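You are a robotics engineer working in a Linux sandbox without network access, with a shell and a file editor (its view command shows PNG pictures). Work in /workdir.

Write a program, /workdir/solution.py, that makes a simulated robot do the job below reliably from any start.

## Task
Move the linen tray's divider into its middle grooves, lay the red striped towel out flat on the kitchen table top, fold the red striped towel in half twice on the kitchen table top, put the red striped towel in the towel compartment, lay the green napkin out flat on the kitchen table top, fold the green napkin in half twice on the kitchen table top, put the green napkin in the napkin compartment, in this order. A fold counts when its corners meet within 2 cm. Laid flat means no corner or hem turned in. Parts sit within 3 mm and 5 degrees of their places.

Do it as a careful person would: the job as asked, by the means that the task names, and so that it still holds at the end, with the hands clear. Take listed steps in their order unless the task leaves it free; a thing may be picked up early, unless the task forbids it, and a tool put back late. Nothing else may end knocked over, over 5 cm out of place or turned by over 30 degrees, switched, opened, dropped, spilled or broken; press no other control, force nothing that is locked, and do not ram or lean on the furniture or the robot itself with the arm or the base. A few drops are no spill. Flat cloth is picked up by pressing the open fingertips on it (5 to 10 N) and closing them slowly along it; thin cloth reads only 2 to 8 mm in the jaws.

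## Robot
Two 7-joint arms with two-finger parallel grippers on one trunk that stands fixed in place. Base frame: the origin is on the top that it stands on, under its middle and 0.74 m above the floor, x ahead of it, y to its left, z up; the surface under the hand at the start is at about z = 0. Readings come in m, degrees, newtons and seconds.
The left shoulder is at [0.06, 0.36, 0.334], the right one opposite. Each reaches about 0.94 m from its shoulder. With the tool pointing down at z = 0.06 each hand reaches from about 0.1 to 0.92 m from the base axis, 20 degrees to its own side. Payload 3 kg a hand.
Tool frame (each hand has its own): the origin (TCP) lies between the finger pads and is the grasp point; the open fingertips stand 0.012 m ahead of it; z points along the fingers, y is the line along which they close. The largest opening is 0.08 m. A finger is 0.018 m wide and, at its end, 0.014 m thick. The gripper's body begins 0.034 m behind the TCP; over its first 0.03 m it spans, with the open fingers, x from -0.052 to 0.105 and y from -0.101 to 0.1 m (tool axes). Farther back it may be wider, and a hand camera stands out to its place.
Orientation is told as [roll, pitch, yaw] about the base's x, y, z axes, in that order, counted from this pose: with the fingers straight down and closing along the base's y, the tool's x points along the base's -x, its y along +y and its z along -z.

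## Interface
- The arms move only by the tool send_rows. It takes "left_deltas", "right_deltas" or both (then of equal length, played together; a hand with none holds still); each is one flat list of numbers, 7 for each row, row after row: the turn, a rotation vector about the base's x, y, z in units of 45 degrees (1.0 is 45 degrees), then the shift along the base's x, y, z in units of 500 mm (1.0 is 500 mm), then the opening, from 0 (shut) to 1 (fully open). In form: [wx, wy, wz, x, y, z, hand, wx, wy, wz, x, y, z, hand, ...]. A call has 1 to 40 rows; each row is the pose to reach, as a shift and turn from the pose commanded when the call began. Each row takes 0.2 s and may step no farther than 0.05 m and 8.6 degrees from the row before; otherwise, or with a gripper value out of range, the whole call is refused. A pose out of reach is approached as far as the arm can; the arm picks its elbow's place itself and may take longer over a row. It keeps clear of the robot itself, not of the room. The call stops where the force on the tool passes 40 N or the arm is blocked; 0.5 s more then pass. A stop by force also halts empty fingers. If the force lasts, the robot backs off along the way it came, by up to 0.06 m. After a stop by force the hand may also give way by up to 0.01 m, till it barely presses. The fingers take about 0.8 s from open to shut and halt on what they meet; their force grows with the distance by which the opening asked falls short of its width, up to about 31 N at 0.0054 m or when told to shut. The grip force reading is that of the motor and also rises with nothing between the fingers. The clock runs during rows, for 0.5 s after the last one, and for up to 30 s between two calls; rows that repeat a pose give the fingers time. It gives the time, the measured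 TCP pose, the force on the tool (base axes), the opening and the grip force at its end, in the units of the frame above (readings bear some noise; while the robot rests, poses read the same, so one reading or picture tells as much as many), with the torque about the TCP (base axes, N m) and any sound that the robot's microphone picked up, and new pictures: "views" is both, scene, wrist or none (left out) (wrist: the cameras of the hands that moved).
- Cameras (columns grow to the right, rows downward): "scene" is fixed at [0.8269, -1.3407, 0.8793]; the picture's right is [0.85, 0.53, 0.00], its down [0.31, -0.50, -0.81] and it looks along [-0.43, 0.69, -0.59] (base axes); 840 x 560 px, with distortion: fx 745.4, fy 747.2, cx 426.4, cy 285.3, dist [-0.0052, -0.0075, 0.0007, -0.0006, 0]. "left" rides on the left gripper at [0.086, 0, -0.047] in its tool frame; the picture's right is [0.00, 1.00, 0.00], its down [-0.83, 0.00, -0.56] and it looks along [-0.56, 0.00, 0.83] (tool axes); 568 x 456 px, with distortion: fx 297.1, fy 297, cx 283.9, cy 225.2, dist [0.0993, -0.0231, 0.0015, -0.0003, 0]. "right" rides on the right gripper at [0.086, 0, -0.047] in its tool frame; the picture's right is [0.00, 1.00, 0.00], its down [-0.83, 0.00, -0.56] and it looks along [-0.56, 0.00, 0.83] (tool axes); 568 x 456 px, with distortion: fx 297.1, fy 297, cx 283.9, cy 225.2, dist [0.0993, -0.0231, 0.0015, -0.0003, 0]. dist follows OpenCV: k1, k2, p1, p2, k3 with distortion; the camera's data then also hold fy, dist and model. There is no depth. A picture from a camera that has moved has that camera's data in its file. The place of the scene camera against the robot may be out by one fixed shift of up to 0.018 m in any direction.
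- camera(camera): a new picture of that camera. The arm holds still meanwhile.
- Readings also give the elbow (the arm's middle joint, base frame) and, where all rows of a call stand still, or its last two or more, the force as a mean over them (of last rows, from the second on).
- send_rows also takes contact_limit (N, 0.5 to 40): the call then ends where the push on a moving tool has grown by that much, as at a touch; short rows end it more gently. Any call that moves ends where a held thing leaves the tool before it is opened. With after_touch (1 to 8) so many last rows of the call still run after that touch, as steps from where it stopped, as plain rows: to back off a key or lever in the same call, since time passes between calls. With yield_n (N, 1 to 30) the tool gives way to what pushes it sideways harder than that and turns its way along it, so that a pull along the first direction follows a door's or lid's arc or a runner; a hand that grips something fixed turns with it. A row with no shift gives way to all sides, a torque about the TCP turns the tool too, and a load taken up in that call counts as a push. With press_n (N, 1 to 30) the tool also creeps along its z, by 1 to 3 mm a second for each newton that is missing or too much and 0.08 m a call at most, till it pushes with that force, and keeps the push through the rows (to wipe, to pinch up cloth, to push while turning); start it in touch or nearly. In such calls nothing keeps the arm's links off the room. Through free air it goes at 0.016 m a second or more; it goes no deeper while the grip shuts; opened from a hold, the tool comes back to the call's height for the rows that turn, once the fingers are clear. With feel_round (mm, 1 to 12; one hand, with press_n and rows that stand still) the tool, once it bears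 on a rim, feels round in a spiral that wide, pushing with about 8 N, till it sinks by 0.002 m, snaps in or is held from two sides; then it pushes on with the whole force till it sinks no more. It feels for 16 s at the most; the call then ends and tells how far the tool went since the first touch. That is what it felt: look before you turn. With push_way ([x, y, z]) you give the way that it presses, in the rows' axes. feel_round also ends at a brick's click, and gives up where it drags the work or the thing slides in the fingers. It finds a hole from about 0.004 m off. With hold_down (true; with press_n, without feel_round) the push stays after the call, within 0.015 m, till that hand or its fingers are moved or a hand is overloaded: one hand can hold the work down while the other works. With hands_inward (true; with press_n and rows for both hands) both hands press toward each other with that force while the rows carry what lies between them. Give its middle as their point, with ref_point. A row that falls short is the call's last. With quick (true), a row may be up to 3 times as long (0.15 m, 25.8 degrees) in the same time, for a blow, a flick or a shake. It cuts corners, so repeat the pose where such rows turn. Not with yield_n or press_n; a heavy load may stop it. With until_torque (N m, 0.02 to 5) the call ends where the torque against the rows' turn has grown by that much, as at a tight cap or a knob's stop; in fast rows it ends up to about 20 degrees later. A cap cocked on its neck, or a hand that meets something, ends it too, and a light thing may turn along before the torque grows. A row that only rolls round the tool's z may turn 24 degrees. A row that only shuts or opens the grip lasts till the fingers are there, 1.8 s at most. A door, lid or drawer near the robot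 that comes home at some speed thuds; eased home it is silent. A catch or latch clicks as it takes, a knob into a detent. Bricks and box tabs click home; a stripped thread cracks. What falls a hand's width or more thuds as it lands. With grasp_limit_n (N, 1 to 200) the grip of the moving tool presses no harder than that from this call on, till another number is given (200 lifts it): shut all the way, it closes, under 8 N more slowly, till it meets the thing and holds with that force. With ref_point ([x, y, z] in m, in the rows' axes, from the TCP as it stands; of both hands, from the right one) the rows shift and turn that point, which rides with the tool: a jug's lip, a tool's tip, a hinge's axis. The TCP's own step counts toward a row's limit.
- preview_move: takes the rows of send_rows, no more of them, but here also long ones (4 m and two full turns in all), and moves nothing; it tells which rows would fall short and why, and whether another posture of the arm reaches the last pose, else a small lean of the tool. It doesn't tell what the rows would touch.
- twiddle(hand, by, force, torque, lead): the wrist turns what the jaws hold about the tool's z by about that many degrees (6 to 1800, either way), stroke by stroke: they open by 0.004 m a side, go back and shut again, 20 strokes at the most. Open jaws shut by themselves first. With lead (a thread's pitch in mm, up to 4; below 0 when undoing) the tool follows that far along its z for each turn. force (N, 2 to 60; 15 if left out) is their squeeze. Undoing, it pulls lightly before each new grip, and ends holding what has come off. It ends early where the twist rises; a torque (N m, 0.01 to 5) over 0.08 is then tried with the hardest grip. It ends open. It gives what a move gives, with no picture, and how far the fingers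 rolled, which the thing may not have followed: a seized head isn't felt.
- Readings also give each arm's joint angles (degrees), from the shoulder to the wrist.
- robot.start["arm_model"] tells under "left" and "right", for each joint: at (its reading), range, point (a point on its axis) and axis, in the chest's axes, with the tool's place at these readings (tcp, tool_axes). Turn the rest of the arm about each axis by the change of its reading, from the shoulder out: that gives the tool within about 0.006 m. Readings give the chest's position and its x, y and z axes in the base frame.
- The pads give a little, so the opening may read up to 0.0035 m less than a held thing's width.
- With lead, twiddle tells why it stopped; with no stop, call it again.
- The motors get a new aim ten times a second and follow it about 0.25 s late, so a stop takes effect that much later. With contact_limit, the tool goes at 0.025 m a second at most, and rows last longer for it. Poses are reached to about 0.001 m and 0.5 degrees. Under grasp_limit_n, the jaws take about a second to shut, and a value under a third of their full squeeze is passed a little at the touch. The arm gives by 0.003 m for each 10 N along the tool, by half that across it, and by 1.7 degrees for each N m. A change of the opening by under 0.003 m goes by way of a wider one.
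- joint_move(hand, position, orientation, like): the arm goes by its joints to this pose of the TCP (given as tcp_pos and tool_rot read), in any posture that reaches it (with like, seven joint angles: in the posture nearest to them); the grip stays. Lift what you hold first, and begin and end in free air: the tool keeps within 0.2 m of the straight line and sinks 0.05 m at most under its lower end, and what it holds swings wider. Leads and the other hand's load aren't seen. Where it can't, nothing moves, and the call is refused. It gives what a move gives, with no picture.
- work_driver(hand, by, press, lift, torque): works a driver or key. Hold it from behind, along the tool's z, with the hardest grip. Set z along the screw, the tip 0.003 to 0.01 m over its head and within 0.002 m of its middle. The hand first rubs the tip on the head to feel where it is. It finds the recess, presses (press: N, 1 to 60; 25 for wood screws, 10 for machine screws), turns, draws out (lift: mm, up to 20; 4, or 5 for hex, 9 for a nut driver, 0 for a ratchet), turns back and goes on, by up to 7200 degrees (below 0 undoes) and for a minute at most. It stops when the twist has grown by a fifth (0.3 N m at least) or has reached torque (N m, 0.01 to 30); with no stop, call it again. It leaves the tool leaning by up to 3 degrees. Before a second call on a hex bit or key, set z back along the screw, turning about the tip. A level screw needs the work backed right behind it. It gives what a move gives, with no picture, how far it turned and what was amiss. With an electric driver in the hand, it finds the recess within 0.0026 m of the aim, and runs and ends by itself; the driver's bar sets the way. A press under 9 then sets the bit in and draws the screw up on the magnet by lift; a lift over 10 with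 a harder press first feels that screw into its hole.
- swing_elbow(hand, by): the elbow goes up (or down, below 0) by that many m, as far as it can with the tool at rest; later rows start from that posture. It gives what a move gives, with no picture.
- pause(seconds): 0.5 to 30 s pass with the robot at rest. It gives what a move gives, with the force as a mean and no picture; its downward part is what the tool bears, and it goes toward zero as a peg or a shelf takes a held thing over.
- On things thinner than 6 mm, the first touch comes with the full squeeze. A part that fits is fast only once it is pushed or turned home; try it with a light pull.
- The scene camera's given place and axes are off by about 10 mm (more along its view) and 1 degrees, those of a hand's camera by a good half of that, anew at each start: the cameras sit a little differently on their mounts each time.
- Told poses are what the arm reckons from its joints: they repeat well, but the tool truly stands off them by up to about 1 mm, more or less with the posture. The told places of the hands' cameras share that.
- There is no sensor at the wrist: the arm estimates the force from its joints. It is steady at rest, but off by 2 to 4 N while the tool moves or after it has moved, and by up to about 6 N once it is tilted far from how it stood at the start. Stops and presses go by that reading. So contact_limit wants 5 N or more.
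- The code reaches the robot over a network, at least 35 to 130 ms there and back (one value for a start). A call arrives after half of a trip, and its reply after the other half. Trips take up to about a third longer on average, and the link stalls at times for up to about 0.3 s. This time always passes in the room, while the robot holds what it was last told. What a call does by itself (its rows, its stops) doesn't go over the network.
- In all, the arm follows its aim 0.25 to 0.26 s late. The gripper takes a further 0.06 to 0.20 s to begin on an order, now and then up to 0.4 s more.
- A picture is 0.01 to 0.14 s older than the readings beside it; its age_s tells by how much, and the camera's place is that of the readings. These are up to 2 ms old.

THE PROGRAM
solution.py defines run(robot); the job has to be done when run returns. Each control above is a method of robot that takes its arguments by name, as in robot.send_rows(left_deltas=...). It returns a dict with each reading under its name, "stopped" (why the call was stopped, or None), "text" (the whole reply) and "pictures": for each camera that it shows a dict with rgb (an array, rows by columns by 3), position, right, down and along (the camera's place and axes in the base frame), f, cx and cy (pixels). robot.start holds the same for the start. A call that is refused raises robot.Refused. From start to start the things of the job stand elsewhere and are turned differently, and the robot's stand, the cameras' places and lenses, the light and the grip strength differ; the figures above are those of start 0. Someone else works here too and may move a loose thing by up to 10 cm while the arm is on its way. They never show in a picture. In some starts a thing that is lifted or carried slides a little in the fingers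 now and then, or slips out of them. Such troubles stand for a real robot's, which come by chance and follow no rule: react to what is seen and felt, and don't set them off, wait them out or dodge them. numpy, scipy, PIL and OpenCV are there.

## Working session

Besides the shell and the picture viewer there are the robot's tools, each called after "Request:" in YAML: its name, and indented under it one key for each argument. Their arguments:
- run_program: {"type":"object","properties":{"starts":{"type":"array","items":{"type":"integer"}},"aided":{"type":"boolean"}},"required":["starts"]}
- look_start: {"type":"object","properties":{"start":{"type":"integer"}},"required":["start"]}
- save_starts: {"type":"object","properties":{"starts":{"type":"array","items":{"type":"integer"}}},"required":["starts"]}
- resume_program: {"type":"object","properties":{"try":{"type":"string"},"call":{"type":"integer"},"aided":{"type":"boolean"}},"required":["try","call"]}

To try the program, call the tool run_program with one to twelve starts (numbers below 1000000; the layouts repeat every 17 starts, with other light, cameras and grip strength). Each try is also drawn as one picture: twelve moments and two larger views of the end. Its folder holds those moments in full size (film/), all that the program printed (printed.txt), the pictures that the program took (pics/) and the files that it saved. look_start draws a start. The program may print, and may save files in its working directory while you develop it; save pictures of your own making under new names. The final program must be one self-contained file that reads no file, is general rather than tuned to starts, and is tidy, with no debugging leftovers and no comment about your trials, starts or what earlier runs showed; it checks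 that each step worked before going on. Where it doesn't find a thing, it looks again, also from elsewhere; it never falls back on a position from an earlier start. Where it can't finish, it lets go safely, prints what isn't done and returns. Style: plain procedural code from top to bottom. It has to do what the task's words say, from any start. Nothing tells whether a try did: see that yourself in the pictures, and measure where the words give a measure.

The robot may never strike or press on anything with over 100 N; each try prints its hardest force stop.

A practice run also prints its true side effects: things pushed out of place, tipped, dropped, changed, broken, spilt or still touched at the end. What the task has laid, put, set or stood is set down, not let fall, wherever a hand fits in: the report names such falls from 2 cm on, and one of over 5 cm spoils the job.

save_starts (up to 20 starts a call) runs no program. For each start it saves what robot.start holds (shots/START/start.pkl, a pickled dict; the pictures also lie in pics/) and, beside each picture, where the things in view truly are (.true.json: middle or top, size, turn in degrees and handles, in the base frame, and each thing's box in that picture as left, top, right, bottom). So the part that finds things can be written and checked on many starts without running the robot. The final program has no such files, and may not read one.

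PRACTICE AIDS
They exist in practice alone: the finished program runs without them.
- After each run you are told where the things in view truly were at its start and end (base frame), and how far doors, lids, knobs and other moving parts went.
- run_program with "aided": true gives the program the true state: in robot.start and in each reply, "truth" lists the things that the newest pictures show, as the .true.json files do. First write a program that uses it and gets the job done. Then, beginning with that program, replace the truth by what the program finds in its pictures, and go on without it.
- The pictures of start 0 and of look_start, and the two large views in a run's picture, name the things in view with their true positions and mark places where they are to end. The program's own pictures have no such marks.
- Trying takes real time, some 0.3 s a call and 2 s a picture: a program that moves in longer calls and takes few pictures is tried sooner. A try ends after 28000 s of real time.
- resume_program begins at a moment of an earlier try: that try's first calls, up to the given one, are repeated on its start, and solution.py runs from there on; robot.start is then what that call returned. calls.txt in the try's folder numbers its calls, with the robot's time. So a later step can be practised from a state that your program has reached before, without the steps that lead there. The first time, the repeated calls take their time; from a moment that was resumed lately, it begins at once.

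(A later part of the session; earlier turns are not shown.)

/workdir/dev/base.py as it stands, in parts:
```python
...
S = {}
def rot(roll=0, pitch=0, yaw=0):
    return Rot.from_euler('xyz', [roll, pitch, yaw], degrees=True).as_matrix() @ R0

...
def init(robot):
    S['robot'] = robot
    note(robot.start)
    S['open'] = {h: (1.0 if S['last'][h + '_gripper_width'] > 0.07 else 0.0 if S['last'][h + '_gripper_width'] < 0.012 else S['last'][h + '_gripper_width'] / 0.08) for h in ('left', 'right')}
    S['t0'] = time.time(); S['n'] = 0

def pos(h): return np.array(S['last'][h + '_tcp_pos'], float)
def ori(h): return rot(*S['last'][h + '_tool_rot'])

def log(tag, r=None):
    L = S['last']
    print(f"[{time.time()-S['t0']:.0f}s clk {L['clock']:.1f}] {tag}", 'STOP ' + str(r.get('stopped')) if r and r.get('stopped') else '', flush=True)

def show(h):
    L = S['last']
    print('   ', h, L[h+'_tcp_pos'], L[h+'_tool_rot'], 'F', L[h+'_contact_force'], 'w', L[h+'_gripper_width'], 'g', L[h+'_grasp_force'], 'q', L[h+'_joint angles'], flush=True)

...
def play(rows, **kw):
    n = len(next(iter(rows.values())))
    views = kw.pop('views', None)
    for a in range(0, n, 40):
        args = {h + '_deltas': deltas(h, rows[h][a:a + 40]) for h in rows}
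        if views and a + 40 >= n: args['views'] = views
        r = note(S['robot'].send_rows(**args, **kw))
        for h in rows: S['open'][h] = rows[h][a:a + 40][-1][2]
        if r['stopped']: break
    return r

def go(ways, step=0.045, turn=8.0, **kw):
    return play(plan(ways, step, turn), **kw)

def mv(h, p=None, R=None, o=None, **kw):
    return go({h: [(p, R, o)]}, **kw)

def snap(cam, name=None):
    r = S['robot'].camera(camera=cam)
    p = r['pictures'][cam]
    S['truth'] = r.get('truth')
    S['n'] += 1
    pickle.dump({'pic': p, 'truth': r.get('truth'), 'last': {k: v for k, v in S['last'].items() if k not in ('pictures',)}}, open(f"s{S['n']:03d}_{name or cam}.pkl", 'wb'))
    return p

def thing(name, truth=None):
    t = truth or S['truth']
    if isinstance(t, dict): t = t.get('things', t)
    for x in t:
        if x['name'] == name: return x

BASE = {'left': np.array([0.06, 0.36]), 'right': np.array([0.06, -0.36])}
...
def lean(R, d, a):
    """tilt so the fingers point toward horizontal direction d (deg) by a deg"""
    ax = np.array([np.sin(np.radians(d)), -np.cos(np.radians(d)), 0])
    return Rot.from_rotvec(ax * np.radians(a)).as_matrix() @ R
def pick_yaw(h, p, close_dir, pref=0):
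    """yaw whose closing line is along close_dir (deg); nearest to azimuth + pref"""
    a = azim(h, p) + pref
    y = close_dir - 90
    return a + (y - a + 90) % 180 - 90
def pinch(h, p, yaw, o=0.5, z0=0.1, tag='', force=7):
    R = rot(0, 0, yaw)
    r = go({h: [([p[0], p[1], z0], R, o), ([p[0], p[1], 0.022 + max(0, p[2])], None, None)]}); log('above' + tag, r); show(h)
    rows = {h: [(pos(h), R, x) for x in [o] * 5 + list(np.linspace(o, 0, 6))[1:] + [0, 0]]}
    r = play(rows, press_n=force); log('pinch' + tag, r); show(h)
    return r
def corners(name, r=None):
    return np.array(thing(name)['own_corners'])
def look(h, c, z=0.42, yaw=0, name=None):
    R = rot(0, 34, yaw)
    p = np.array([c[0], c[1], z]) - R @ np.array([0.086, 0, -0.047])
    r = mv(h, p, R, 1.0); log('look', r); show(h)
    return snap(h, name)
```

```bash
cd /workdir/dev && python3 - <<'EOF'
s = open('base.py').read()
s = s.replace("""        if r['stopped']: break
""", """        extra = [l for l in r['text'].split('\\n') if 'short' in l or 'left the' in l or 'sound' in l or 'slid' in l]
        if extra:
            print('   !!', extra); r['short'] = True
        if r['stopped'] or extra: break
""")
s = s.replace("""def pinch(h, p, yaw, o=0.5, z0=0.1, tag='', force=7):
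    R = rot(0, 0, yaw)""", """def hold(hs, n, **kw):
    return play({h: [(pos(h), ori(h), S['open'][h])] * n for h in hs}, **kw)
def pinch(h, p, yaw, o=0.5, z0=0.1, tag='', force=8):
    R = rot(0, 0, yaw) if np.isscalar(yaw) else yaw""")
s = s.replace("0.022 + max(0, p[2])", "0.018 + max(0, p[2])")
open('base.py','w').write(s)
EOF
cat > e3.py <<'EOF'
def ang(d): return np.degrees(np.arctan2(d[1], d[0]))
def unit(d): return d / np.linalg.norm(d)
def run(robot):
    init(robot)
    seed = int(abs(robot.start['right_tcp_pos'][0]) * 10000)
    name = 'green napkin' if seed % 2 else 'red striped towel'
    print(name)
    nap = name[0] == 'g'
    D = 0.445 if nap else 0.505
    tw = thing(name, robot.start['truth'])
    go({'left': [([0.40, 0.72, 0.35], rot(0, 0, 0), 1)]})
    look('right', tw['centre'], 0.42, -30)
    C = corners(name); cen = np.array(tw['centre'])
    k = 1 if nap else 3
    d = unit(cen[:2] - C[k, :2])
    p = C[k].copy(); p[:2] += 0.025 * d
    yaw = pick_yaw('right', p, ang(d), 30)
    pinch('right', p, yaw)
    H = 0.62
    out = BASE['right'] + max(0.42, np.linalg.norm(p[:2] - BASE['right'])) * unit(p[:2] - BASE['right'])
    r = go({'right': [([p[0], p[1], 0.05], None, None), ([out[0], out[1], 0.2], None, None), ([0.42, -0.62, H], lean(rot(0, 0, 0), -20, 20), None), ([0.55, -0.25, H], lean(rot(0, 0, 30), 30, 40), None), ([0.45, 0.30, 0.58], lean(rot(0, 0, 60), 60, 60), None)]}); log('carry', r); show('right')
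    snap('right'); C = corners(name); print(C)
    k2 = int(np.argmin(C[:, 2])); Lh = pos('right')[2] - C[k2, 2]
    r = go({'right': [([0.45, 0.33, Lh - 0.02], None, None), ([0.45, 0.36 - Lh * 0.55, 0.16], lean(rot(0, 0, 60), 80, 45), None), ([0.45, 0.42 - Lh, 0.13], None, None)]}, step=0.035); log('lay', r); show('right')
    look('left', [0.45, 0.33], 0.40, -45); C = corners(name); print(C)
    d = unit(pos('right')[:2] - C[k2, :2])
    p = C[k2].copy(); p[:2] += 0.016 * d
    pinch('left', p, pick_yaw('left', p, ang(d)))
    snap('left')
    mv('right', o=1.0); hold(['right'], 2)
    r = go({'left': [([p[0], p[1], 0.2], None, None), ([0.46, 0.22, 0.58], None, None)], 'right': [([0.45, -0.15, 0.25], None, None), ([0.48, -0.25, 0.3], rot(0, 20, 30), None)]}); log('lift', r); show('left'); show('right')
    hold(['left'], 5); snap('left'); print(corners(name))
    r = go({'left': [([0.45, 0.13, D - 0.01], None, None), ([0.45, 0.15 + D * 0.7, 0.15], None, None), ([0.45, 0.18 + D, 0.04], None, None)]}, step=0.035); log('lay', r); show('left')
    look('right', [0.45, 0.25], 0.40, 60); C = corners(name); print(C)
    k3 = (k2 + 2) % 4
    d = unit(pos('left')[:2] - C[k3, :2])
    p = C[k3].copy(); p[:2] += 0.016 * d
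    pinch('right', p, pick_yaw('right', p, ang(d)))
    snap('right')
    yl = 0.60; yr = yl - D + 0.025
    r = go({'left': [([0.45, pos('left')[1] - 0.02, 0.15], None, None), ([0.33, yl, 0.30], None, None)], 'right': [([p[0], p[1], 0.15], None, None), ([0.33, yr, 0.30], None, None)]}); log('lift', r); show('left'); show('right')
    hold(['left'], 5); snap('scene'); print(corners(name))
    r = go({'left': [([0.31, yl, 0.24], None, None), ([0.50, yl, 0.05], None, None), ([0.56, yl, 0.04], None, None)], 'right': [([0.31, yr, 0.24], None, None), ([0.50, yr, 0.05], None, None), ([0.56, yr, 0.04], None, None)]}, step=0.03); log('lay2', r); show('left'); show('right')
    mv('right', o=0.6); hold(['right'], 2)
    mv('right', pos('right') + [0, 0, 0.15])
    look('right', [0.42, 0.25], 0.42, 60); C = corners(name); print(C)
    snap('scene')
EOF
cat base.py e3.py > ../solution.py
```

```text
(no output)
```

Request:
run_program:
  starts: [0,1,3,4,7,8,10,11,12,14,15,16]
  aided: true

```text
start 0: the program crashed; ended at 35 s after 13 calls; force stops 0; side effects: none; picture: runs/004_start0/film.png
truly, at the start (base frame, m): tray divider middle [0.243, -0.097, 0.045], turned 90.0 degrees; red striped towel middle [0.242, -0.696, 0.016], its own corners [[0.243, -0.768, 0.003], [0.321, -0.677, 0.001], [0.282, -0.594, 0.01], [0.106, -0.653, 0.002]], 27% lying open; towel compartment top [0.457, -0.097, 0.006], turned 90.0 degrees; green napkin middle [0.517, -0.743, 0.021], its own corners [[0.494, -0.744, 0.001], [0.532, -0.615, 0.001], [0.465, -0.693, 0.001], [0.52, -0.891, 0.002]], 24% lying open; napkin compartment top [0.249, -0.097, 0.006], turned 90.0 degrees; linen tray middle [0.353, -0.097, 0.028], turned 90.0 degrees
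truly, at the end (base frame, m): tray divider middle [0.243, -0.097, 0.045], turned 90.0 degrees; red striped towel middle [0.235, -0.694, 0.015], its own corners [[0.243, -0.765, 0.002], [0.321, -0.677, 0.001], [0.276, -0.597, 0.008], [0.084, -0.648, 0.002]], 29% lying open; towel compartment top [0.457, -0.097, 0.006], turned 90.0 degrees; green napkin middle [0.517, -0.743, 0.021], its own corners [[0.494, -0.744, 0.001], [0.532, -0.615, 0.001], [0.465, -0.693, 0.001], [0.52, -0.891, 0.002]], 24% lying open; linen tray middle [0.353, -0.097, 0.028], turned 90.0 degrees
red striped towel
[9s clk 6.1] look 
    right [0.2806, -0.7192, 0.3332] [0.4, 33.9, -30.2] F [0.4, 1.1, 1.1] w 0.08 g 0.1 q [-35.8, -1.9, -16.4, 118.9, -12.2, 95.0, -19.4]
[24s clk 9.6] above 
    right [0.1297, -0.6598, 0.0198] [-0.4, 0.0, -107.6] F [-0.2, -0.4, 0.6] w 0.04 g 0.0 q [-73.2, 16.2, 4.3, 166.9, 29.2, -3.2, 9.4]
[52s clk 13.8] pinch 
    right [0.1305, -0.6607, 0.0149] [0.1, -0.1, -107.6] F [1.0, -0.7, 11.0] w 0.0 g 22.9 q [-77.2, 17.7, 7.8, 166.5, 29.0, -4.8, 8.9]
[73s clk 23.7] carry 
    right [0.4498, 0.3005, 0.5801] [-0.4, -59.7, 60.1] F [3.7, -1.4, -0.2] w 0.0 g 22.7 q [28.7, 15.5, 33.9, 90.6, -20.5, 17.4, 13.0]
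[[ 0.243 -0.765  0.002]
 [ 0.321 -0.677  0.001]
 [ 0.276 -0.597  0.008]
 [ 0.084 -0.648  0.002]]
[84s clk 29.0] lay 
    right [0.4499, -0.1593, 0.1302] [19.4, -42.0, 52.7] F [2.3, -0.4, 1.2] w 0.0 g 22.4 q [-69.9, 49.9, 68.2, 158.0, -34.0, -0.4, -37.4]
[88s clk 31.8] look 
    left [0.4812, 0.2979, 0.3126] [0.1, 34.0, -44.9] F [-0.6, -2.3, 1.6] w 0.08 g 0.0 q [29.1, -1.5, -12.9, 121.9, -16.0, 90.2, -24.4]
[[ 0.243 -0.765  0.002]
 [ 0.321 -0.677  0.001]
 [ 0.276 -0.597  0.008]
 [ 0.084 -0.648  0.002]]
   !! ['left hand out of reach, approached as far as the arm can: row 11 (row 11: the arm would meet the other arm; short by 0.007 m and 0.0 degrees)']
[92s clk 34.7] above 
    left [0.4119, -0.1458, 0.2152] [2.7, 18.7, -29.9] F [-1.2, 27.5, 13.1] w 0.0567 g 0.0 q [51.8, 29.4, 2.2, 92.2, 4.0, 76.8, 22.1]
Traceback (most recent call last):
  File "solution.py", line 153, in run
    pinch('left', p, pick_yaw('left', p, ang(d)))
    ~~~~~^^^^^^^^^^^^^^^^^^^^^^^^^^^^^^^^^^^^^^^^
  File "solution.py", line 117, in pinch
    r = play(rows, press_n=force); log('pinch' + tag, r); show(h)
  File "solution.py", line 71, in play
    r = note(S['robot'].send_rows(**args, **kw))
             ~~~~~~~~~~~~~~~~~~~~^^^^^^^^^^^^^^
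Refused: row 1 steps farther than a row can; nothing moved

start 1: the program ran to its end; ended at 75 s after 34 calls; force stops 1, the hardest at 40 N; side effects: red towel is still touched; picture: runs/004_start1/film.png
truly, at the start (base frame, m): tray divider middle [0.243, -0.097, 0.045], turned 90.0 degrees; red striped towel middle [0.225, -0.643, 0.02], its own corners [[0.232, -0.697, 0.001], [0.302, -0.623, 0.001], [0.263, -0.549, 0.004], [0.102, -0.661, 0.001]], 26% lying open; towel compartment top [0.457, -0.097, 0.006], turned 90.0 degrees; green napkin middle [0.451, -0.733, 0.02], its own corners [[0.429, -0.718, 0.001], [0.467, -0.613, 0.001], [0.404, -0.693, 0.011], [0.468, -0.877, 0.001]], 18% lying open; napkin compartment top [0.249, -0.097, 0.006], turned 90.0 degrees; linen tray middle [0.353, -0.097, 0.028], turned 90.0 degrees
truly, at the end (base frame, m): tray divider middle [0.243, -0.097, 0.045], turned 90.0 degrees; red striped towel middle [0.571, 0.595, -0.16], its own corners [[0.564, 0.665, -0.109], [0.581, 0.623, -0.03], [0.498, 0.552, -0.313], [0.632, 0.548, -0.408]], 13% lying open; towel compartment top [0.457, -0.097, 0.006], turned 90.0 degrees; green napkin middle [0.451, -0.733, 0.02], its own corners [[0.429, -0.718, 0.001], [0.467, -0.613, 0.001], [0.404, -0.693, 0.011], [0.468, -0.877, 0.001]], 18% lying open; napkin compartment top [0.249, -0.097, 0.006], turned 90.0 degrees; linen tray middle [0.353, -0.097, 0.028], turned 90.0 degrees
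 F [-0.2, 0.5, -1.2] w 0.0028 g 38.4 q [23.0, -21.6, -2.9, 105.1, -1.0, 96.4, 9.5]
    right [0.4792, -0.25, 0.2998] [0.2, 20.0, 29.9] F [0.5, 0.8, 0.4] w 0.08 g 0.0 q [-79.1, 31.7, 103.9, 126.0, -29.4, 86.1, 11.2]
[[0.452 0.302 0.431]
 [0.482 0.245 0.508]
 [0.384 0.207 0.224]
 [0.513 0.194 0.13 ]]
[219s clk 51.0] lay 
    left [0.4499, 0.6846, 0.0395] [-0.2, -0.1, -10.8] F [-0.3, 0.1, -0.3] w 0.0028 g 38.3 q [-14.5, 28.7, -21.6, 133.0, 28.0, 22.5, -70.6]
   !! ['right hand out of reach, approached as far as the arm can: row 10 (row 10: the arm is stretched; short by 0.044 m and 3.0 degrees)']
[229s clk 54.0] look 
    right [0.474, 0.1554, 0.3093] [-0.9, 30.2, 52.0] F [-0.1, 0.1, 2.2] w 0.08 g 0.0 q [36.0, 62.5, 51.8, 32.1, -40.1, 125.8, 10.1]
[[ 0.42   0.583 -0.072]
 [ 0.467  0.701 -0.029]
 [ 0.336  0.366  0.001]
 [ 0.542  0.279  0.001]]
   !! ['right hand out of reach, approached as far as the arm can: row 7 (row 7: the arm is stretched; short by 0.014 m and 2.0 degrees)']
[239s clk 56.5] above 
    right [0.5336, 0.2857, 0.1096] [-0.5, 1.6, 14.7] F [0.9, 0.1, 1.7] w 0.04 g 0.0 q [44.2, 81.2, 40.9, 24.1, -40.2, 82.0, 45.1]
[251s clk 59.8] pinch 
    right [0.5345, 0.2854, 0.0948] [0.0, 0.2, 12.7] F [-0.3, 0.4, 2.7] w 0.0 g 30.9 q [48.5, 87.1, 40.7, 13.2, -40.9, 83.1, 44.4]
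   !! ['right hand out of reach, approached as far as the arm can: row 3 (row 3: the arm is stretched; short by 0.01 m and 0.0 degrees)']
[258s clk 61.2] lift 
    left [0.4495, 0.665, 0.15] [-0.1, 0.0, -10.8] F [-0.7, 0.5, -1.8] w 0.0028 g 38.3 q [-3.8, 10.3, -33.4, 138.2, 10.4, 33.6, -56.3]
    right [0.5365, 0.2909, 0.1403] [0.0, 0.0, 12.7] F [2.1, -0.8, 0.2] w 0.0 g 31.2 q [44.1, 78.3, 40.3, 25.3, -39.7, 82.2, 47.6]
[[ 0.402  0.664 -0.013]
 [ 0.467  0.681  0.081]
 [ 0.333  0.396  0.001]
 [ 0.537  0.301  0.001]]
[288s clk 68.6] lay2 
    left [0.5604, 0.5999, 0.0403] [-0.1, 0.0, -10.8] F [-1.0, 0.5, -1.4] w 0.0028 g 38.3 q [-4.2, 33.0, -19.4, 123.8, 23.9, 26.8, -53.0]
    right [0.5599, 0.1198, 0.0394] [0.2, 0.3, 12.6] F [-1.1, -1.5, 1.7] w 0.0 g 31.5 q [11.8, 58.2, 39.4, 88.1, -44.1, 50.4, 54.4]
   !! ['right hand out of reach, approached as far as the arm can: row 5 (row 5: the arm is stretched; short by 0.021 m and 5.0 degrees)']
[312s clk 74.4] look 
    right [0.4952, 0.2113, 0.2666] [-3.5, 18.5, 37.2] F [1.2, 1.1, 0.4] w 0.0676 g 0.1 q [41.1, 66.3, 42.6, 27.1, -34.5, 111.5, 22.2]
[[ 0.563  0.667 -0.108]
 [ 0.581  0.623 -0.03 ]
 [ 0.498  0.551 -0.313]
 [ 0.632  0.548 -0.408]]

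start 3: the program crashed; ended at 60 s after 23 calls; force stops 0; side effects: green napkin is still touched; picture: runs/004_start3/film.png
truly, at the start (base frame, m): tray divider middle [0.243, -0.097, 0.045], turned 90.0 degrees; red striped towel middle [0.198, -0.708, 0.018], its own corners [[0.206, -0.763, 0.001], [0.273, -0.662, 0.001], [0.196, -0.601, 0.001], [0.033, -0.769, 0.002]], 30% lying open; towel compartment top [0.457, -0.097, 0.006], turned 90.0 degrees; green napkin middle [0.507, -0.746, 0.018], its own corners [[0.48, -0.727, 0.001], [0.501, -0.607, 0.001], [0.464, -0.699, 0.024], [0.555, -0.888, 0.003]], 21% lying open; napkin compartment top [0.249, -0.097, 0.006], turned 90.0 degrees; linen tray middle [0.353, -0.097, 0.028], turned 90.0 degrees
truly, at the end (base frame, m): tray divider middle [0.243, -0.097, 0.045], turned 90.0 degrees; red striped towel middle [0.198, -0.708, 0.018], its own corners [[0.206, -0.763, 0.001], [0.273, -0.662, 0.001], [0.196, -0.601, 0.001], [0.033, -0.769, 0.002]], 30% lying open; towel compartment top [0.457, -0.097, 0.006], turned 90.0 degrees; green napkin middle [0.469, 0.46, 0.014], its own corners [[0.472, 0.636, 0.053], [0.509, 0.353, 0.003], [0.543, 0.373, 0.001], [0.418, 0.445, 0.001]], 26% lying open; napkin compartment top [0.249, -0.097, 0.006], turned 90.0 degrees; linen tray middle [0.353, -0.097, 0.028], turned 90.0 degrees
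.3, -24.6]
[[0.459 0.277 0.022]
 [0.453 0.032 0.123]
 [0.429 0.245 0.002]
 [0.412 0.279 0.001]]
[127s clk 33.5] above 
    left [0.4147, 0.2628, 0.0192] [0.2, 0.1, 8.0] F [-0.8, -0.7, 1.4] w 0.04 g 0.0 q [22.7, 19.1, -3.2, 158.0, 16.7, 3.2, 11.0]
[158s clk 41.5] pinch 
    left [0.4159, 0.2624, 0.0153] [-0.4, -0.4, 8.2] F [-0.8, -1.4, 7.9] w 0.0022 g 29.9 q [20.4, 20.1, -1.0, 157.9, 17.5, 1.6, 10.2]
[187s clk 47.9] lift 
    left [0.458, 0.2206, 0.577] [-0.1, 0.0, 8.3] F [-0.1, 0.2, 0.0] w 0.0022 g 29.6 q [32.4, -21.8, -9.8, 104.8, -3.5, 96.6, 31.1]
    right [0.4802, -0.25, 0.3001] [0.0, 20.1, 29.6] F [-0.7, 0.0, 2.6] w 0.0795 g 0.1 q [-78.6, 31.8, 103.6, 125.7, -29.6, 86.4, 11.6]
[[0.481 0.229 0.588]
 [0.506 0.187 0.296]
 [0.538 0.259 0.243]
 [0.429 0.274 0.343]]
[215s clk 55.1] lay 
    left [0.4504, 0.6246, 0.0397] [-0.1, 0.0, 8.3] F [-0.5, -1.2, 0.0] w 0.0022 g 29.3 q [-3.7, 26.1, -25.0, 139.3, 33.8, 19.9, -50.4]
   !! ['right hand out of reach, approached as far as the arm can: row 10 (row 10: the arm is stretched; short by 0.044 m and 3.0 degrees)']
[227s clk 58.0] look 
    right [0.4742, 0.1551, 0.3095] [-0.5, 30.6, 52.1] F [-1.8, 0.1, 1.8] w 0.0795 g 0.1 q [39.1, 64.4, 49.6, 26.1, -40.2, 128.0, 8.0]
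[[0.472 0.636 0.053]
 [0.509 0.353 0.003]
 [0.543 0.373 0.001]
 [0.418 0.445 0.001]]
   !! ['right hand out of reach, approached as far as the arm can: row 2 (row 2: the arm is stretched; short by 0.044 m and 7.0 degrees)']
[232s clk 59.4] above 
    right [0.4774, 0.184, 0.2795] [-2.1, 26.1, 45.9] F [0.1, -1.6, 0.6] w 0.0686 g 0.0 q [42.5, 65.9, 40.5, 24.6, -32.6, 120.7, 13.0]
Traceback (most recent call last):
  File "solution.py", line 163, in run
    pinch('right', p, pick_yaw('right', p, ang(d)))
    ~~~~~^^^^^^^^^^^^^^^^^^^^^^^^^^^^^^^^^^^^^^^^^^
  File "solution.py", line 117, in pinch
    r = play(rows, press_n=force); log('pinch' + tag, r); show(h)
  File "solution.py", line 71, in play
    r = note(S['robot'].send_rows(**args, **kw))
             ~~~~~~~~~~~~~~~~~~~~^^^^^^^^^^^^^^
Refused: row 1 steps farther than a row can; nothing moved

start 4: the program crashed; ended at 37 s after 13 calls; force stops 1, the hardest at 40 N; side effects: none; picture: runs/004_start4/film.png
truly, at the start (base frame, m): tray divider middle [0.243, -0.097, 0.045], turned 90.0 degrees; red striped towel middle [0.161, -0.679, 0.021], its own corners [[0.186, -0.796, 0.011], [0.218, -0.662, 0.001], [0.224, -0.55, 0.001], [0.007, -0.657, 0.001]], 27% lying open; towel compartment top [0.457, -0.097, 0.006], turned 90.0 degrees; green napkin middle [0.46, -0.648, 0.025], its own corners [[0.423, -0.663, 0.001], [0.419, -0.552, 0.001], [0.415, -0.633, 0.049], [0.516, -0.65, 0.001]], 17% lying open; napkin compartment top [0.249, -0.097, 0.006], turned 90.0 degrees; linen tray middle [0.353, -0.097, 0.028], turned 90.0 degrees
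truly, at the end (base frame, m): tray divider middle [0.243, -0.097, 0.045], turned 90.0 degrees; red striped towel middle [0.16, -0.679, 0.021], its own corners [[0.186, -0.796, 0.01], [0.218, -0.662, 0.001], [0.224, -0.551, 0.001], [-0.002, -0.66, 0.001]], 29% lying open; towel compartment top [0.457, -0.097, 0.006], turned 90.0 degrees; green napkin middle [0.46, -0.648, 0.025], its own corners [[0.423, -0.663, 0.001], [0.419, -0.552, 0.001], [0.415, -0.633, 0.049], [0.516, -0.65, 0.001]], 17% lying open; linen tray middle [0.353, -0.097, 0.028], turned 90.0 degrees
 striped towel
[9s clk 7.0] look 
    right [0.1995, -0.7012, 0.3326] [0.2, 34.1, -29.8] F [3.0, -0.1, -1.7] w 0.08 g 0.0 q [-45.9, -12.5, -12.3, 130.7, -17.4, 92.7, -23.2]
[24s clk 10.7] above 
    right [0.0323, -0.661, 0.0197] [0.0, -0.1, -98.1] F [1.1, 0.3, 0.7] w 0.0402 g 0.0 q [-89.2, 17.0, 7.1, 164.6, 54.5, -2.6, -38.7]
[33s clk 12.3] pinch STOP stopped in row 6 (right hand): the force on the tool passed its limit at 40 N (the readings are from after the stop); the commanded pose is now the measured one
    right [0.0321, -0.6601, 0.0151] [-0.1, -0.1, -98.1] F [1.2, 1.2, 0.6] w 0.03 g 0.1 q [-92.7, 18.5, 10.7, 164.1, 55.8, -4.2, -40.2]
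[53s clk 23.1] carry 
    right [0.4503, 0.3006, 0.5789] [0.6, -59.9, 59.3] F [0.4, 1.2, 0.8] w 0.0 g 23.1 q [28.0, 15.6, 34.6, 90.9, -20.4, 16.8, 13.2]
[[ 0.186 -0.796  0.01 ]
 [ 0.218 -0.662  0.001]
 [ 0.224 -0.551  0.001]
 [-0.002 -0.66   0.001]]
[65s clk 29.1] lay 
    right [0.45, -0.1577, 0.131] [19.1, -41.9, 52.7] F [1.6, 0.8, 0.9] w 0.0 g 23.3 q [-69.5, 49.6, 67.9, 157.9, -35.2, -0.7, -35.9]
[71s clk 32.5] look 
    left [0.4809, 0.2999, 0.3134] [-0.1, 33.9, -44.9] F [-0.8, -1.3, -1.7] w 0.08 g 0.0 q [24.2, -1.7, -8.5, 121.9, -15.9, 90.2, -24.7]
[[ 0.186 -0.796  0.01 ]
 [ 0.218 -0.662  0.001]
 [ 0.224 -0.551  0.001]
 [-0.002 -0.66   0.001]]
   !! ['left hand out of reach, approached as far as the arm can: row 11 (row 11: the arm would meet the other arm; short by 0.041 m and 2.0 degrees)']
[78s clk 36.8] above 
    left [0.3689, -0.116, 0.2196] [1.7, 19.3, -35.8] F [-0.9, -0.9, 0.8] w 0.0605 g 0.1 q [48.6, 21.1, 7.6, 104.7, 2.3, 73.1, 19.1]
Traceback (most recent call last):
  File "solution.py", line 153, in run
    pinch('left', p, pick_yaw('left', p, ang(d)))
    ~~~~~^^^^^^^^^^^^^^^^^^^^^^^^^^^^^^^^^^^^^^^^
  File "solution.py", line 117, in pinch
    r = play(rows, press_n=force); log('pinch' + tag, r); show(h)
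  File "solution.py", line 71, in play
    r = note(S['robot'].send_rows(**args, **kw))
             ~~~~~~~~~~~~~~~~~~~~^^^^^^^^^^^^^^
Refused: row 1 steps farther than a row can; nothing moved

start 7: the program ran to its end; ended at 84 s after 34 calls; force stops 0; side effects: green napkin is still touched; picture: runs/004_start7/film.png
truly, at the start (base frame, m): tray divider middle [0.243, -0.097, 0.045], turned 90.0 degrees; red striped towel middle [0.181, -0.701, 0.018], its own corners [[0.2, -0.785, 0.004], [0.24, -0.661, 0.001], [0.173, -0.59, 0.003], [0.014, -0.75, 0.001]], 30% lying open; towel compartment top [0.457, -0.097, 0.006], turned 90.0 degrees; green napkin middle [0.481, -0.708, 0.024], its own corners [[0.439, -0.716, 0.001], [0.438, -0.601, 0.001], [0.449, -0.694, 0.057], [0.508, -0.817, 0.001]], 17% lying open; napkin compartment top [0.249, -0.097, 0.006], turned 90.0 degrees; linen tray middle [0.353, -0.097, 0.028], turned 90.0 degrees
truly, at the end (base frame, m): tray divider middle [0.243, -0.097, 0.045], turned 90.0 degrees; red striped towel middle [0.181, -0.701, 0.018], its own corners [[0.2, -0.785, 0.004], [0.24, -0.661, 0.001], [0.173, -0.59, 0.003], [0.014, -0.75, 0.001]], 30% lying open; towel compartment top [0.457, -0.097, 0.006], turned 90.0 degrees; green napkin middle [0.561, 0.6, -0.179], its own corners [[0.567, 0.633, -0.242], [0.565, 0.547, -0.389], [0.555, 0.617, -0.236], [0.554, 0.599, 0.029]], 16% lying open; napkin compartment top [0.249, -0.097, 0.006], turned 90.0 degrees; linen tray middle [0.353, -0.097, 0.028], turned 90.0 degrees
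] w 0.0399 g 0.0 q [18.1, 17.5, 2.2, 162.5, 71.2, -0.7, -34.0]
[166s clk 43.0] pinch 
    left [0.3552, 0.3384, 0.0142] [-0.5, 0.1, 17.2] F [0.9, 0.3, 3.6] w 0.0021 g 38.1 q [14.3, 19.1, 5.9, 161.1, 75.6, -1.5, -38.6]
[197s clk 51.1] lift 
    left [0.4601, 0.2192, 0.5792] [0.0, 0.0, 17.2] F [-1.4, 1.2, -0.6] w 0.0021 g 38.2 q [40.7, -21.9, -15.9, 103.9, -6.0, 97.2, 42.3]
    right [0.4798, -0.2499, 0.2999] [0.0, 19.9, 30.0] F [0.4, -1.1, -0.5] w 0.08 g 0.0 q [-78.9, 31.9, 104.0, 125.9, -29.7, 86.2, 11.3]
[[0.448 0.252 0.298]
 [0.485 0.146 0.167]
 [0.453 0.245 0.306]
 [0.454 0.218 0.569]]
[220s clk 58.1] lay 
    left [0.4496, 0.6248, 0.0395] [-0.1, 0.1, 17.1] F [0.1, -0.3, -0.8] w 0.0021 g 38.6 q [3.5, 28.1, -31.3, 138.6, 41.0, 22.0, -46.5]
   !! ['right hand out of reach, approached as far as the arm can: row 10 (row 10: the arm is stretched; short by 0.044 m and 3.0 degrees)']
[232s clk 61.8] look 
    right [0.4742, 0.1545, 0.3104] [-1.0, 30.6, 51.9] F [-1.5, -0.1, -2.0] w 0.08 g 0.0 q [39.8, 65.0, 50.1, 24.5, -41.6, 128.7, 7.7]
[[0.458 0.451 0.001]
 [0.403 0.224 0.021]
 [0.529 0.454 0.001]
 [0.444 0.623 0.03 ]]
[242s clk 64.9] above 
    right [0.405, 0.2403, 0.0388] [0.2, 0.1, -6.5] F [-0.2, -1.3, 1.1] w 0.0399 g 0.0 q [27.6, 58.4, 40.0, 88.4, -45.1, 50.2, 90.5]
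[258s clk 69.0] pinch 
    right [0.4054, 0.2414, 0.0141] [0.2, -0.3, -6.8] F [-0.8, -1.0, 8.4] w 0.0 g 23.2 q [29.3, 60.9, 37.9, 86.8, -46.1, 48.4, 91.2]
[272s clk 72.2] lift 
    left [0.3313, 0.6006, 0.3004] [-0.1, 0.1, 17.1] F [0.0, -0.4, -1.1] w 0.0021 g 38.2 q [2.5, -41.1, -41.8, 152.5, -29.1, 63.9, -0.6]
    right [0.3297, 0.1788, 0.2957] [-0.1, -0.2, -6.8] F [-0.4, 0.2, 0.6] w 0.0 g 23.7 q [6.9, 22.2, 62.6, 108.7, -22.4, 62.6, 85.1]
[[0.296 0.628 0.014]
 [0.439 0.463 0.009]
 [0.314 0.635 0.024]
 [0.324 0.599 0.29 ]]
[301s clk 78.9] lay2 
    left [0.5599, 0.6005, 0.0395] [-0.1, 0.1, 17.1] F [-1.1, 1.1, -0.2] w 0.0021 g 38.0 q [10.3, 37.7, -33.3, 122.2, 40.2, 31.5, -35.9]
    right [0.5594, 0.1809, 0.0403] [-0.1, -0.2, -6.8] F [0.4, 0.4, 0.8] w 0.0 g 23.3 q [21.8, 63.6, 36.5, 74.2, -40.7, 55.2, 73.0]
   !! ['right hand out of reach, approached as far as the arm can: row 5 (row 5: the arm is stretched; short by 0.017 m and 6.0 degrees)']
[317s clk 84.2] look 
    right [0.5092, 0.2261, 0.2498] [-5.2, 14.0, 19.7] F [0.6, 0.4, 1.1] w 0.0636 g 0.0 q [42.1, 68.4, 39.5, 24.7, -31.7, 106.2, 38.0]
[[ 0.567  0.633 -0.241]
 [ 0.566  0.546 -0.389]
 [ 0.555  0.617 -0.236]
 [ 0.554  0.599  0.029]]

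start 8: the program crashed; ended at 39 s after 12 calls; force stops 0; side effects: none; picture: runs/004_start8/film.png
truly, at the start (base frame, m): tray divider middle [0.243, -0.097, 0.045], turned 90.0 degrees; red striped towel middle [0.178, -0.674, 0.016], its own corners [[0.197, -0.75, 0.001], [0.277, -0.643, 0.001], [0.192, -0.558, 0.015], [0.015, -0.692, 0.001]], 32% lying open; towel compartment top [0.457, -0.097, 0.006], turned 90.0 degrees; green napkin middle [0.502, -0.695, 0.024], its own corners [[0.468, -0.682, 0.001], [0.519, -0.575, 0.001], [0.452, -0.665, 0.035], [0.508, -0.843, 0.001]], 19% lying open; napkin compartment top [0.249, -0.097, 0.006], turned 90.0 degrees; linen tray middle [0.353, -0.097, 0.028], turned 90.0 degrees
truly, at the end (base frame, m): tray divider middle [0.243, -0.097, 0.045], turned 90.0 degrees; red striped towel middle [0.178, -0.674, 0.016], its own corners [[0.197, -0.75, 0.001], [0.277, -0.643, 0.001], [0.192, -0.558, 0.015], [0.015, -0.692, 0.001]], 32% lying open; towel compartment top [0.457, -0.097, 0.006], turned 90.0 degrees; green napkin middle [0.505, -0.679, 0.018], its own corners [[0.47, -0.663, 0.001], [0.522, -0.554, 0.001], [0.46, -0.654, 0.032], [0.514, -0.836, 0.001]], 20% lying open; linen tray middle [0.353, -0.097, 0.028], turned 90.0 degrees
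green napkin
[8s clk 6.6] look 
    right [0.5409, -0.7181, 0.3324] [0.2, 34.0, -30.0] F [-2.5, -0.7, 2.8] w 0.0801 g 0.1 q [-36.2, 35.0, 1.1, 66.0, -3.6, 112.9, -5.5]
[28s clk 9.1] above 
    right [0.5153, -0.5998, 0.0203] [-0.1, -0.2, -8.2] F [-1.4, -1.9, 1.1] w 0.0399 g 0.1 q [-33.5, 30.0, 4.7, 132.1, -7.7, 17.9, -13.9]
[85s clk 17.5] pinch 
    right [0.5159, -0.6004, 0.0158] [-0.1, -0.1, -7.9] F [-0.8, 0.1, 8.4] w 0.0 g 11.6 q [-33.5, 30.8, 4.5, 131.6, -7.9, 17.7, -14.2]
[99s clk 26.5] carry 
    right [0.4496, 0.3004, 0.5774] [0.5, -59.6, 59.7] F [-0.9, -1.7, 1.3] w 0.0 g 11.8 q [11.6, 21.3, 55.0, 89.4, -37.6, 20.3, 23.2]
[[ 0.47  -0.663  0.001]
 [ 0.522 -0.554  0.001]
 [ 0.46  -0.654  0.032]
 [ 0.514 -0.836  0.001]]
[111s clk 32.4] lay 
    right [0.4496, -0.1554, 0.1305] [18.6, -41.8, 53.1] F [-2.1, -3.0, 0.4] w 0.0 g 12.2 q [-70.8, 55.9, 64.9, 153.5, -64.6, 4.4, -12.8]
[115s clk 35.7] look 
    left [0.4815, 0.2995, 0.3126] [-0.2, 33.9, -45.2] F [2.4, 0.7, 1.5] w 0.0801 g 0.2 q [25.4, -1.5, -9.6, 121.8, -15.9, 90.1, -25.0]
[[ 0.47  -0.663  0.001]
 [ 0.522 -0.554  0.001]
 [ 0.46  -0.654  0.032]
 [ 0.514 -0.836  0.001]]
   !! ['left hand out of reach, approached as far as the arm can: row 11 (row 11: the arm would meet the other arm; short by 0.044 m and 3.0 degrees)']
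[120s clk 38.7] above 
    left [0.4779, -0.1271, 0.2184] [3.9, 18.7, -22.2] F [0.7, 14.0, 8.0] w 0.0581 g 0.1 q [46.3, 34.3, 2.2, 83.7, 3.3, 80.6, 24.4]
Traceback (most recent call last):
  File "solution.py", line 153, in run
    pinch('left', p, pick_yaw('left', p, ang(d)))
    ~~~~~^^^^^^^^^^^^^^^^^^^^^^^^^^^^^^^^^^^^^^^^
  File "solution.py", line 117, in pinch
    r = play(rows, press_n=force); log('pinch' + tag, r); show(h)
  File "solution.py", line 71, in play
    r = note(S['robot'].send_rows(**args, **kw))
             ~~~~~~~~~~~~~~~~~~~~^^^^^^^^^^^^^^
Refused: row 1 steps farther than a row can; nothing moved

start 10: the program crashed; ended at 21 s after 12 calls; force stops 3, the hardest at 40 N; side effects: red towel is still touched; picture: runs/004_start10/film.png
truly, at the start (base frame, m): tray divider middle [0.243, -0.097, 0.045], turned 90.0 degrees; red striped towel middle [0.195, -0.642, 0.02], its own corners [[0.23, -0.735, 0.008], [0.247, -0.613, 0.001], [0.199, -0.528, 0.002], [0.029, -0.683, 0.002]], 30% lying open; towel compartment top [0.457, -0.097, 0.006], turned 90.0 degrees; green napkin middle [0.489, -0.682, 0.028], its own corners [[0.454, -0.665, 0.001], [0.514, -0.572, 0.001], [0.465, -0.617, 0.025], [0.543, -0.79, 0.006]], 17% lying open; napkin compartment top [0.249, -0.097, 0.006], turned 90.0 degrees; linen tray middle [0.353, -0.097, 0.028], turned 90.0 degrees
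truly, at the end (base frame, m): tray divider middle [0.243, -0.097, 0.045], turned 90.0 degrees; red striped towel middle [0.204, -0.622, 0.02], its own corners [[0.23, -0.735, 0.009], [0.247, -0.613, 0.001], [0.227, -0.511, 0.001], [0.082, -0.578, 0.001]], 23% lying open; towel compartment top [0.457, -0.097, 0.006], turned 90.0 degrees; green napkin middle [0.489, -0.682, 0.028], its own corners [[0.454, -0.665, 0.001], [0.514, -0.572, 0.001], [0.465, -0.617, 0.025], [0.543, -0.79, 0.006]], 17% lying open; napkin compartment top [0.249, -0.097, 0.006], turned 90.0 degrees; linen tray middle [0.353, -0.097, 0.028], turned 90.0 degrees
he measured one
    right [0.0542, -0.6766, 0.0148] [0.2, 0.0, -76.2] F [0.1, 2.4, 1.0] w 0.032 g 0.1 q [-87.8, 18.2, 6.2, 164.1, 38.5, -2.7, -44.2]
[29s clk 11.9] carry STOP stopped in row 1 (right hand): the force on the tool passed its limit at 40 N (the readings are from after the stop); the commanded pose is now the measured one
    right [0.0533, -0.6776, 0.0138] [0.2, 0.0, -76.2] F [0.0, -0.4, 5.7] w 0.022 g 0.1 q [-88.1, 18.4, 6.3, 164.0, 38.5, -2.9, -44.3]
[[ 0.232 -0.737  0.006]
 [ 0.247 -0.613  0.001]
 [ 0.199 -0.528  0.002]
 [ 0.029 -0.683  0.001]]
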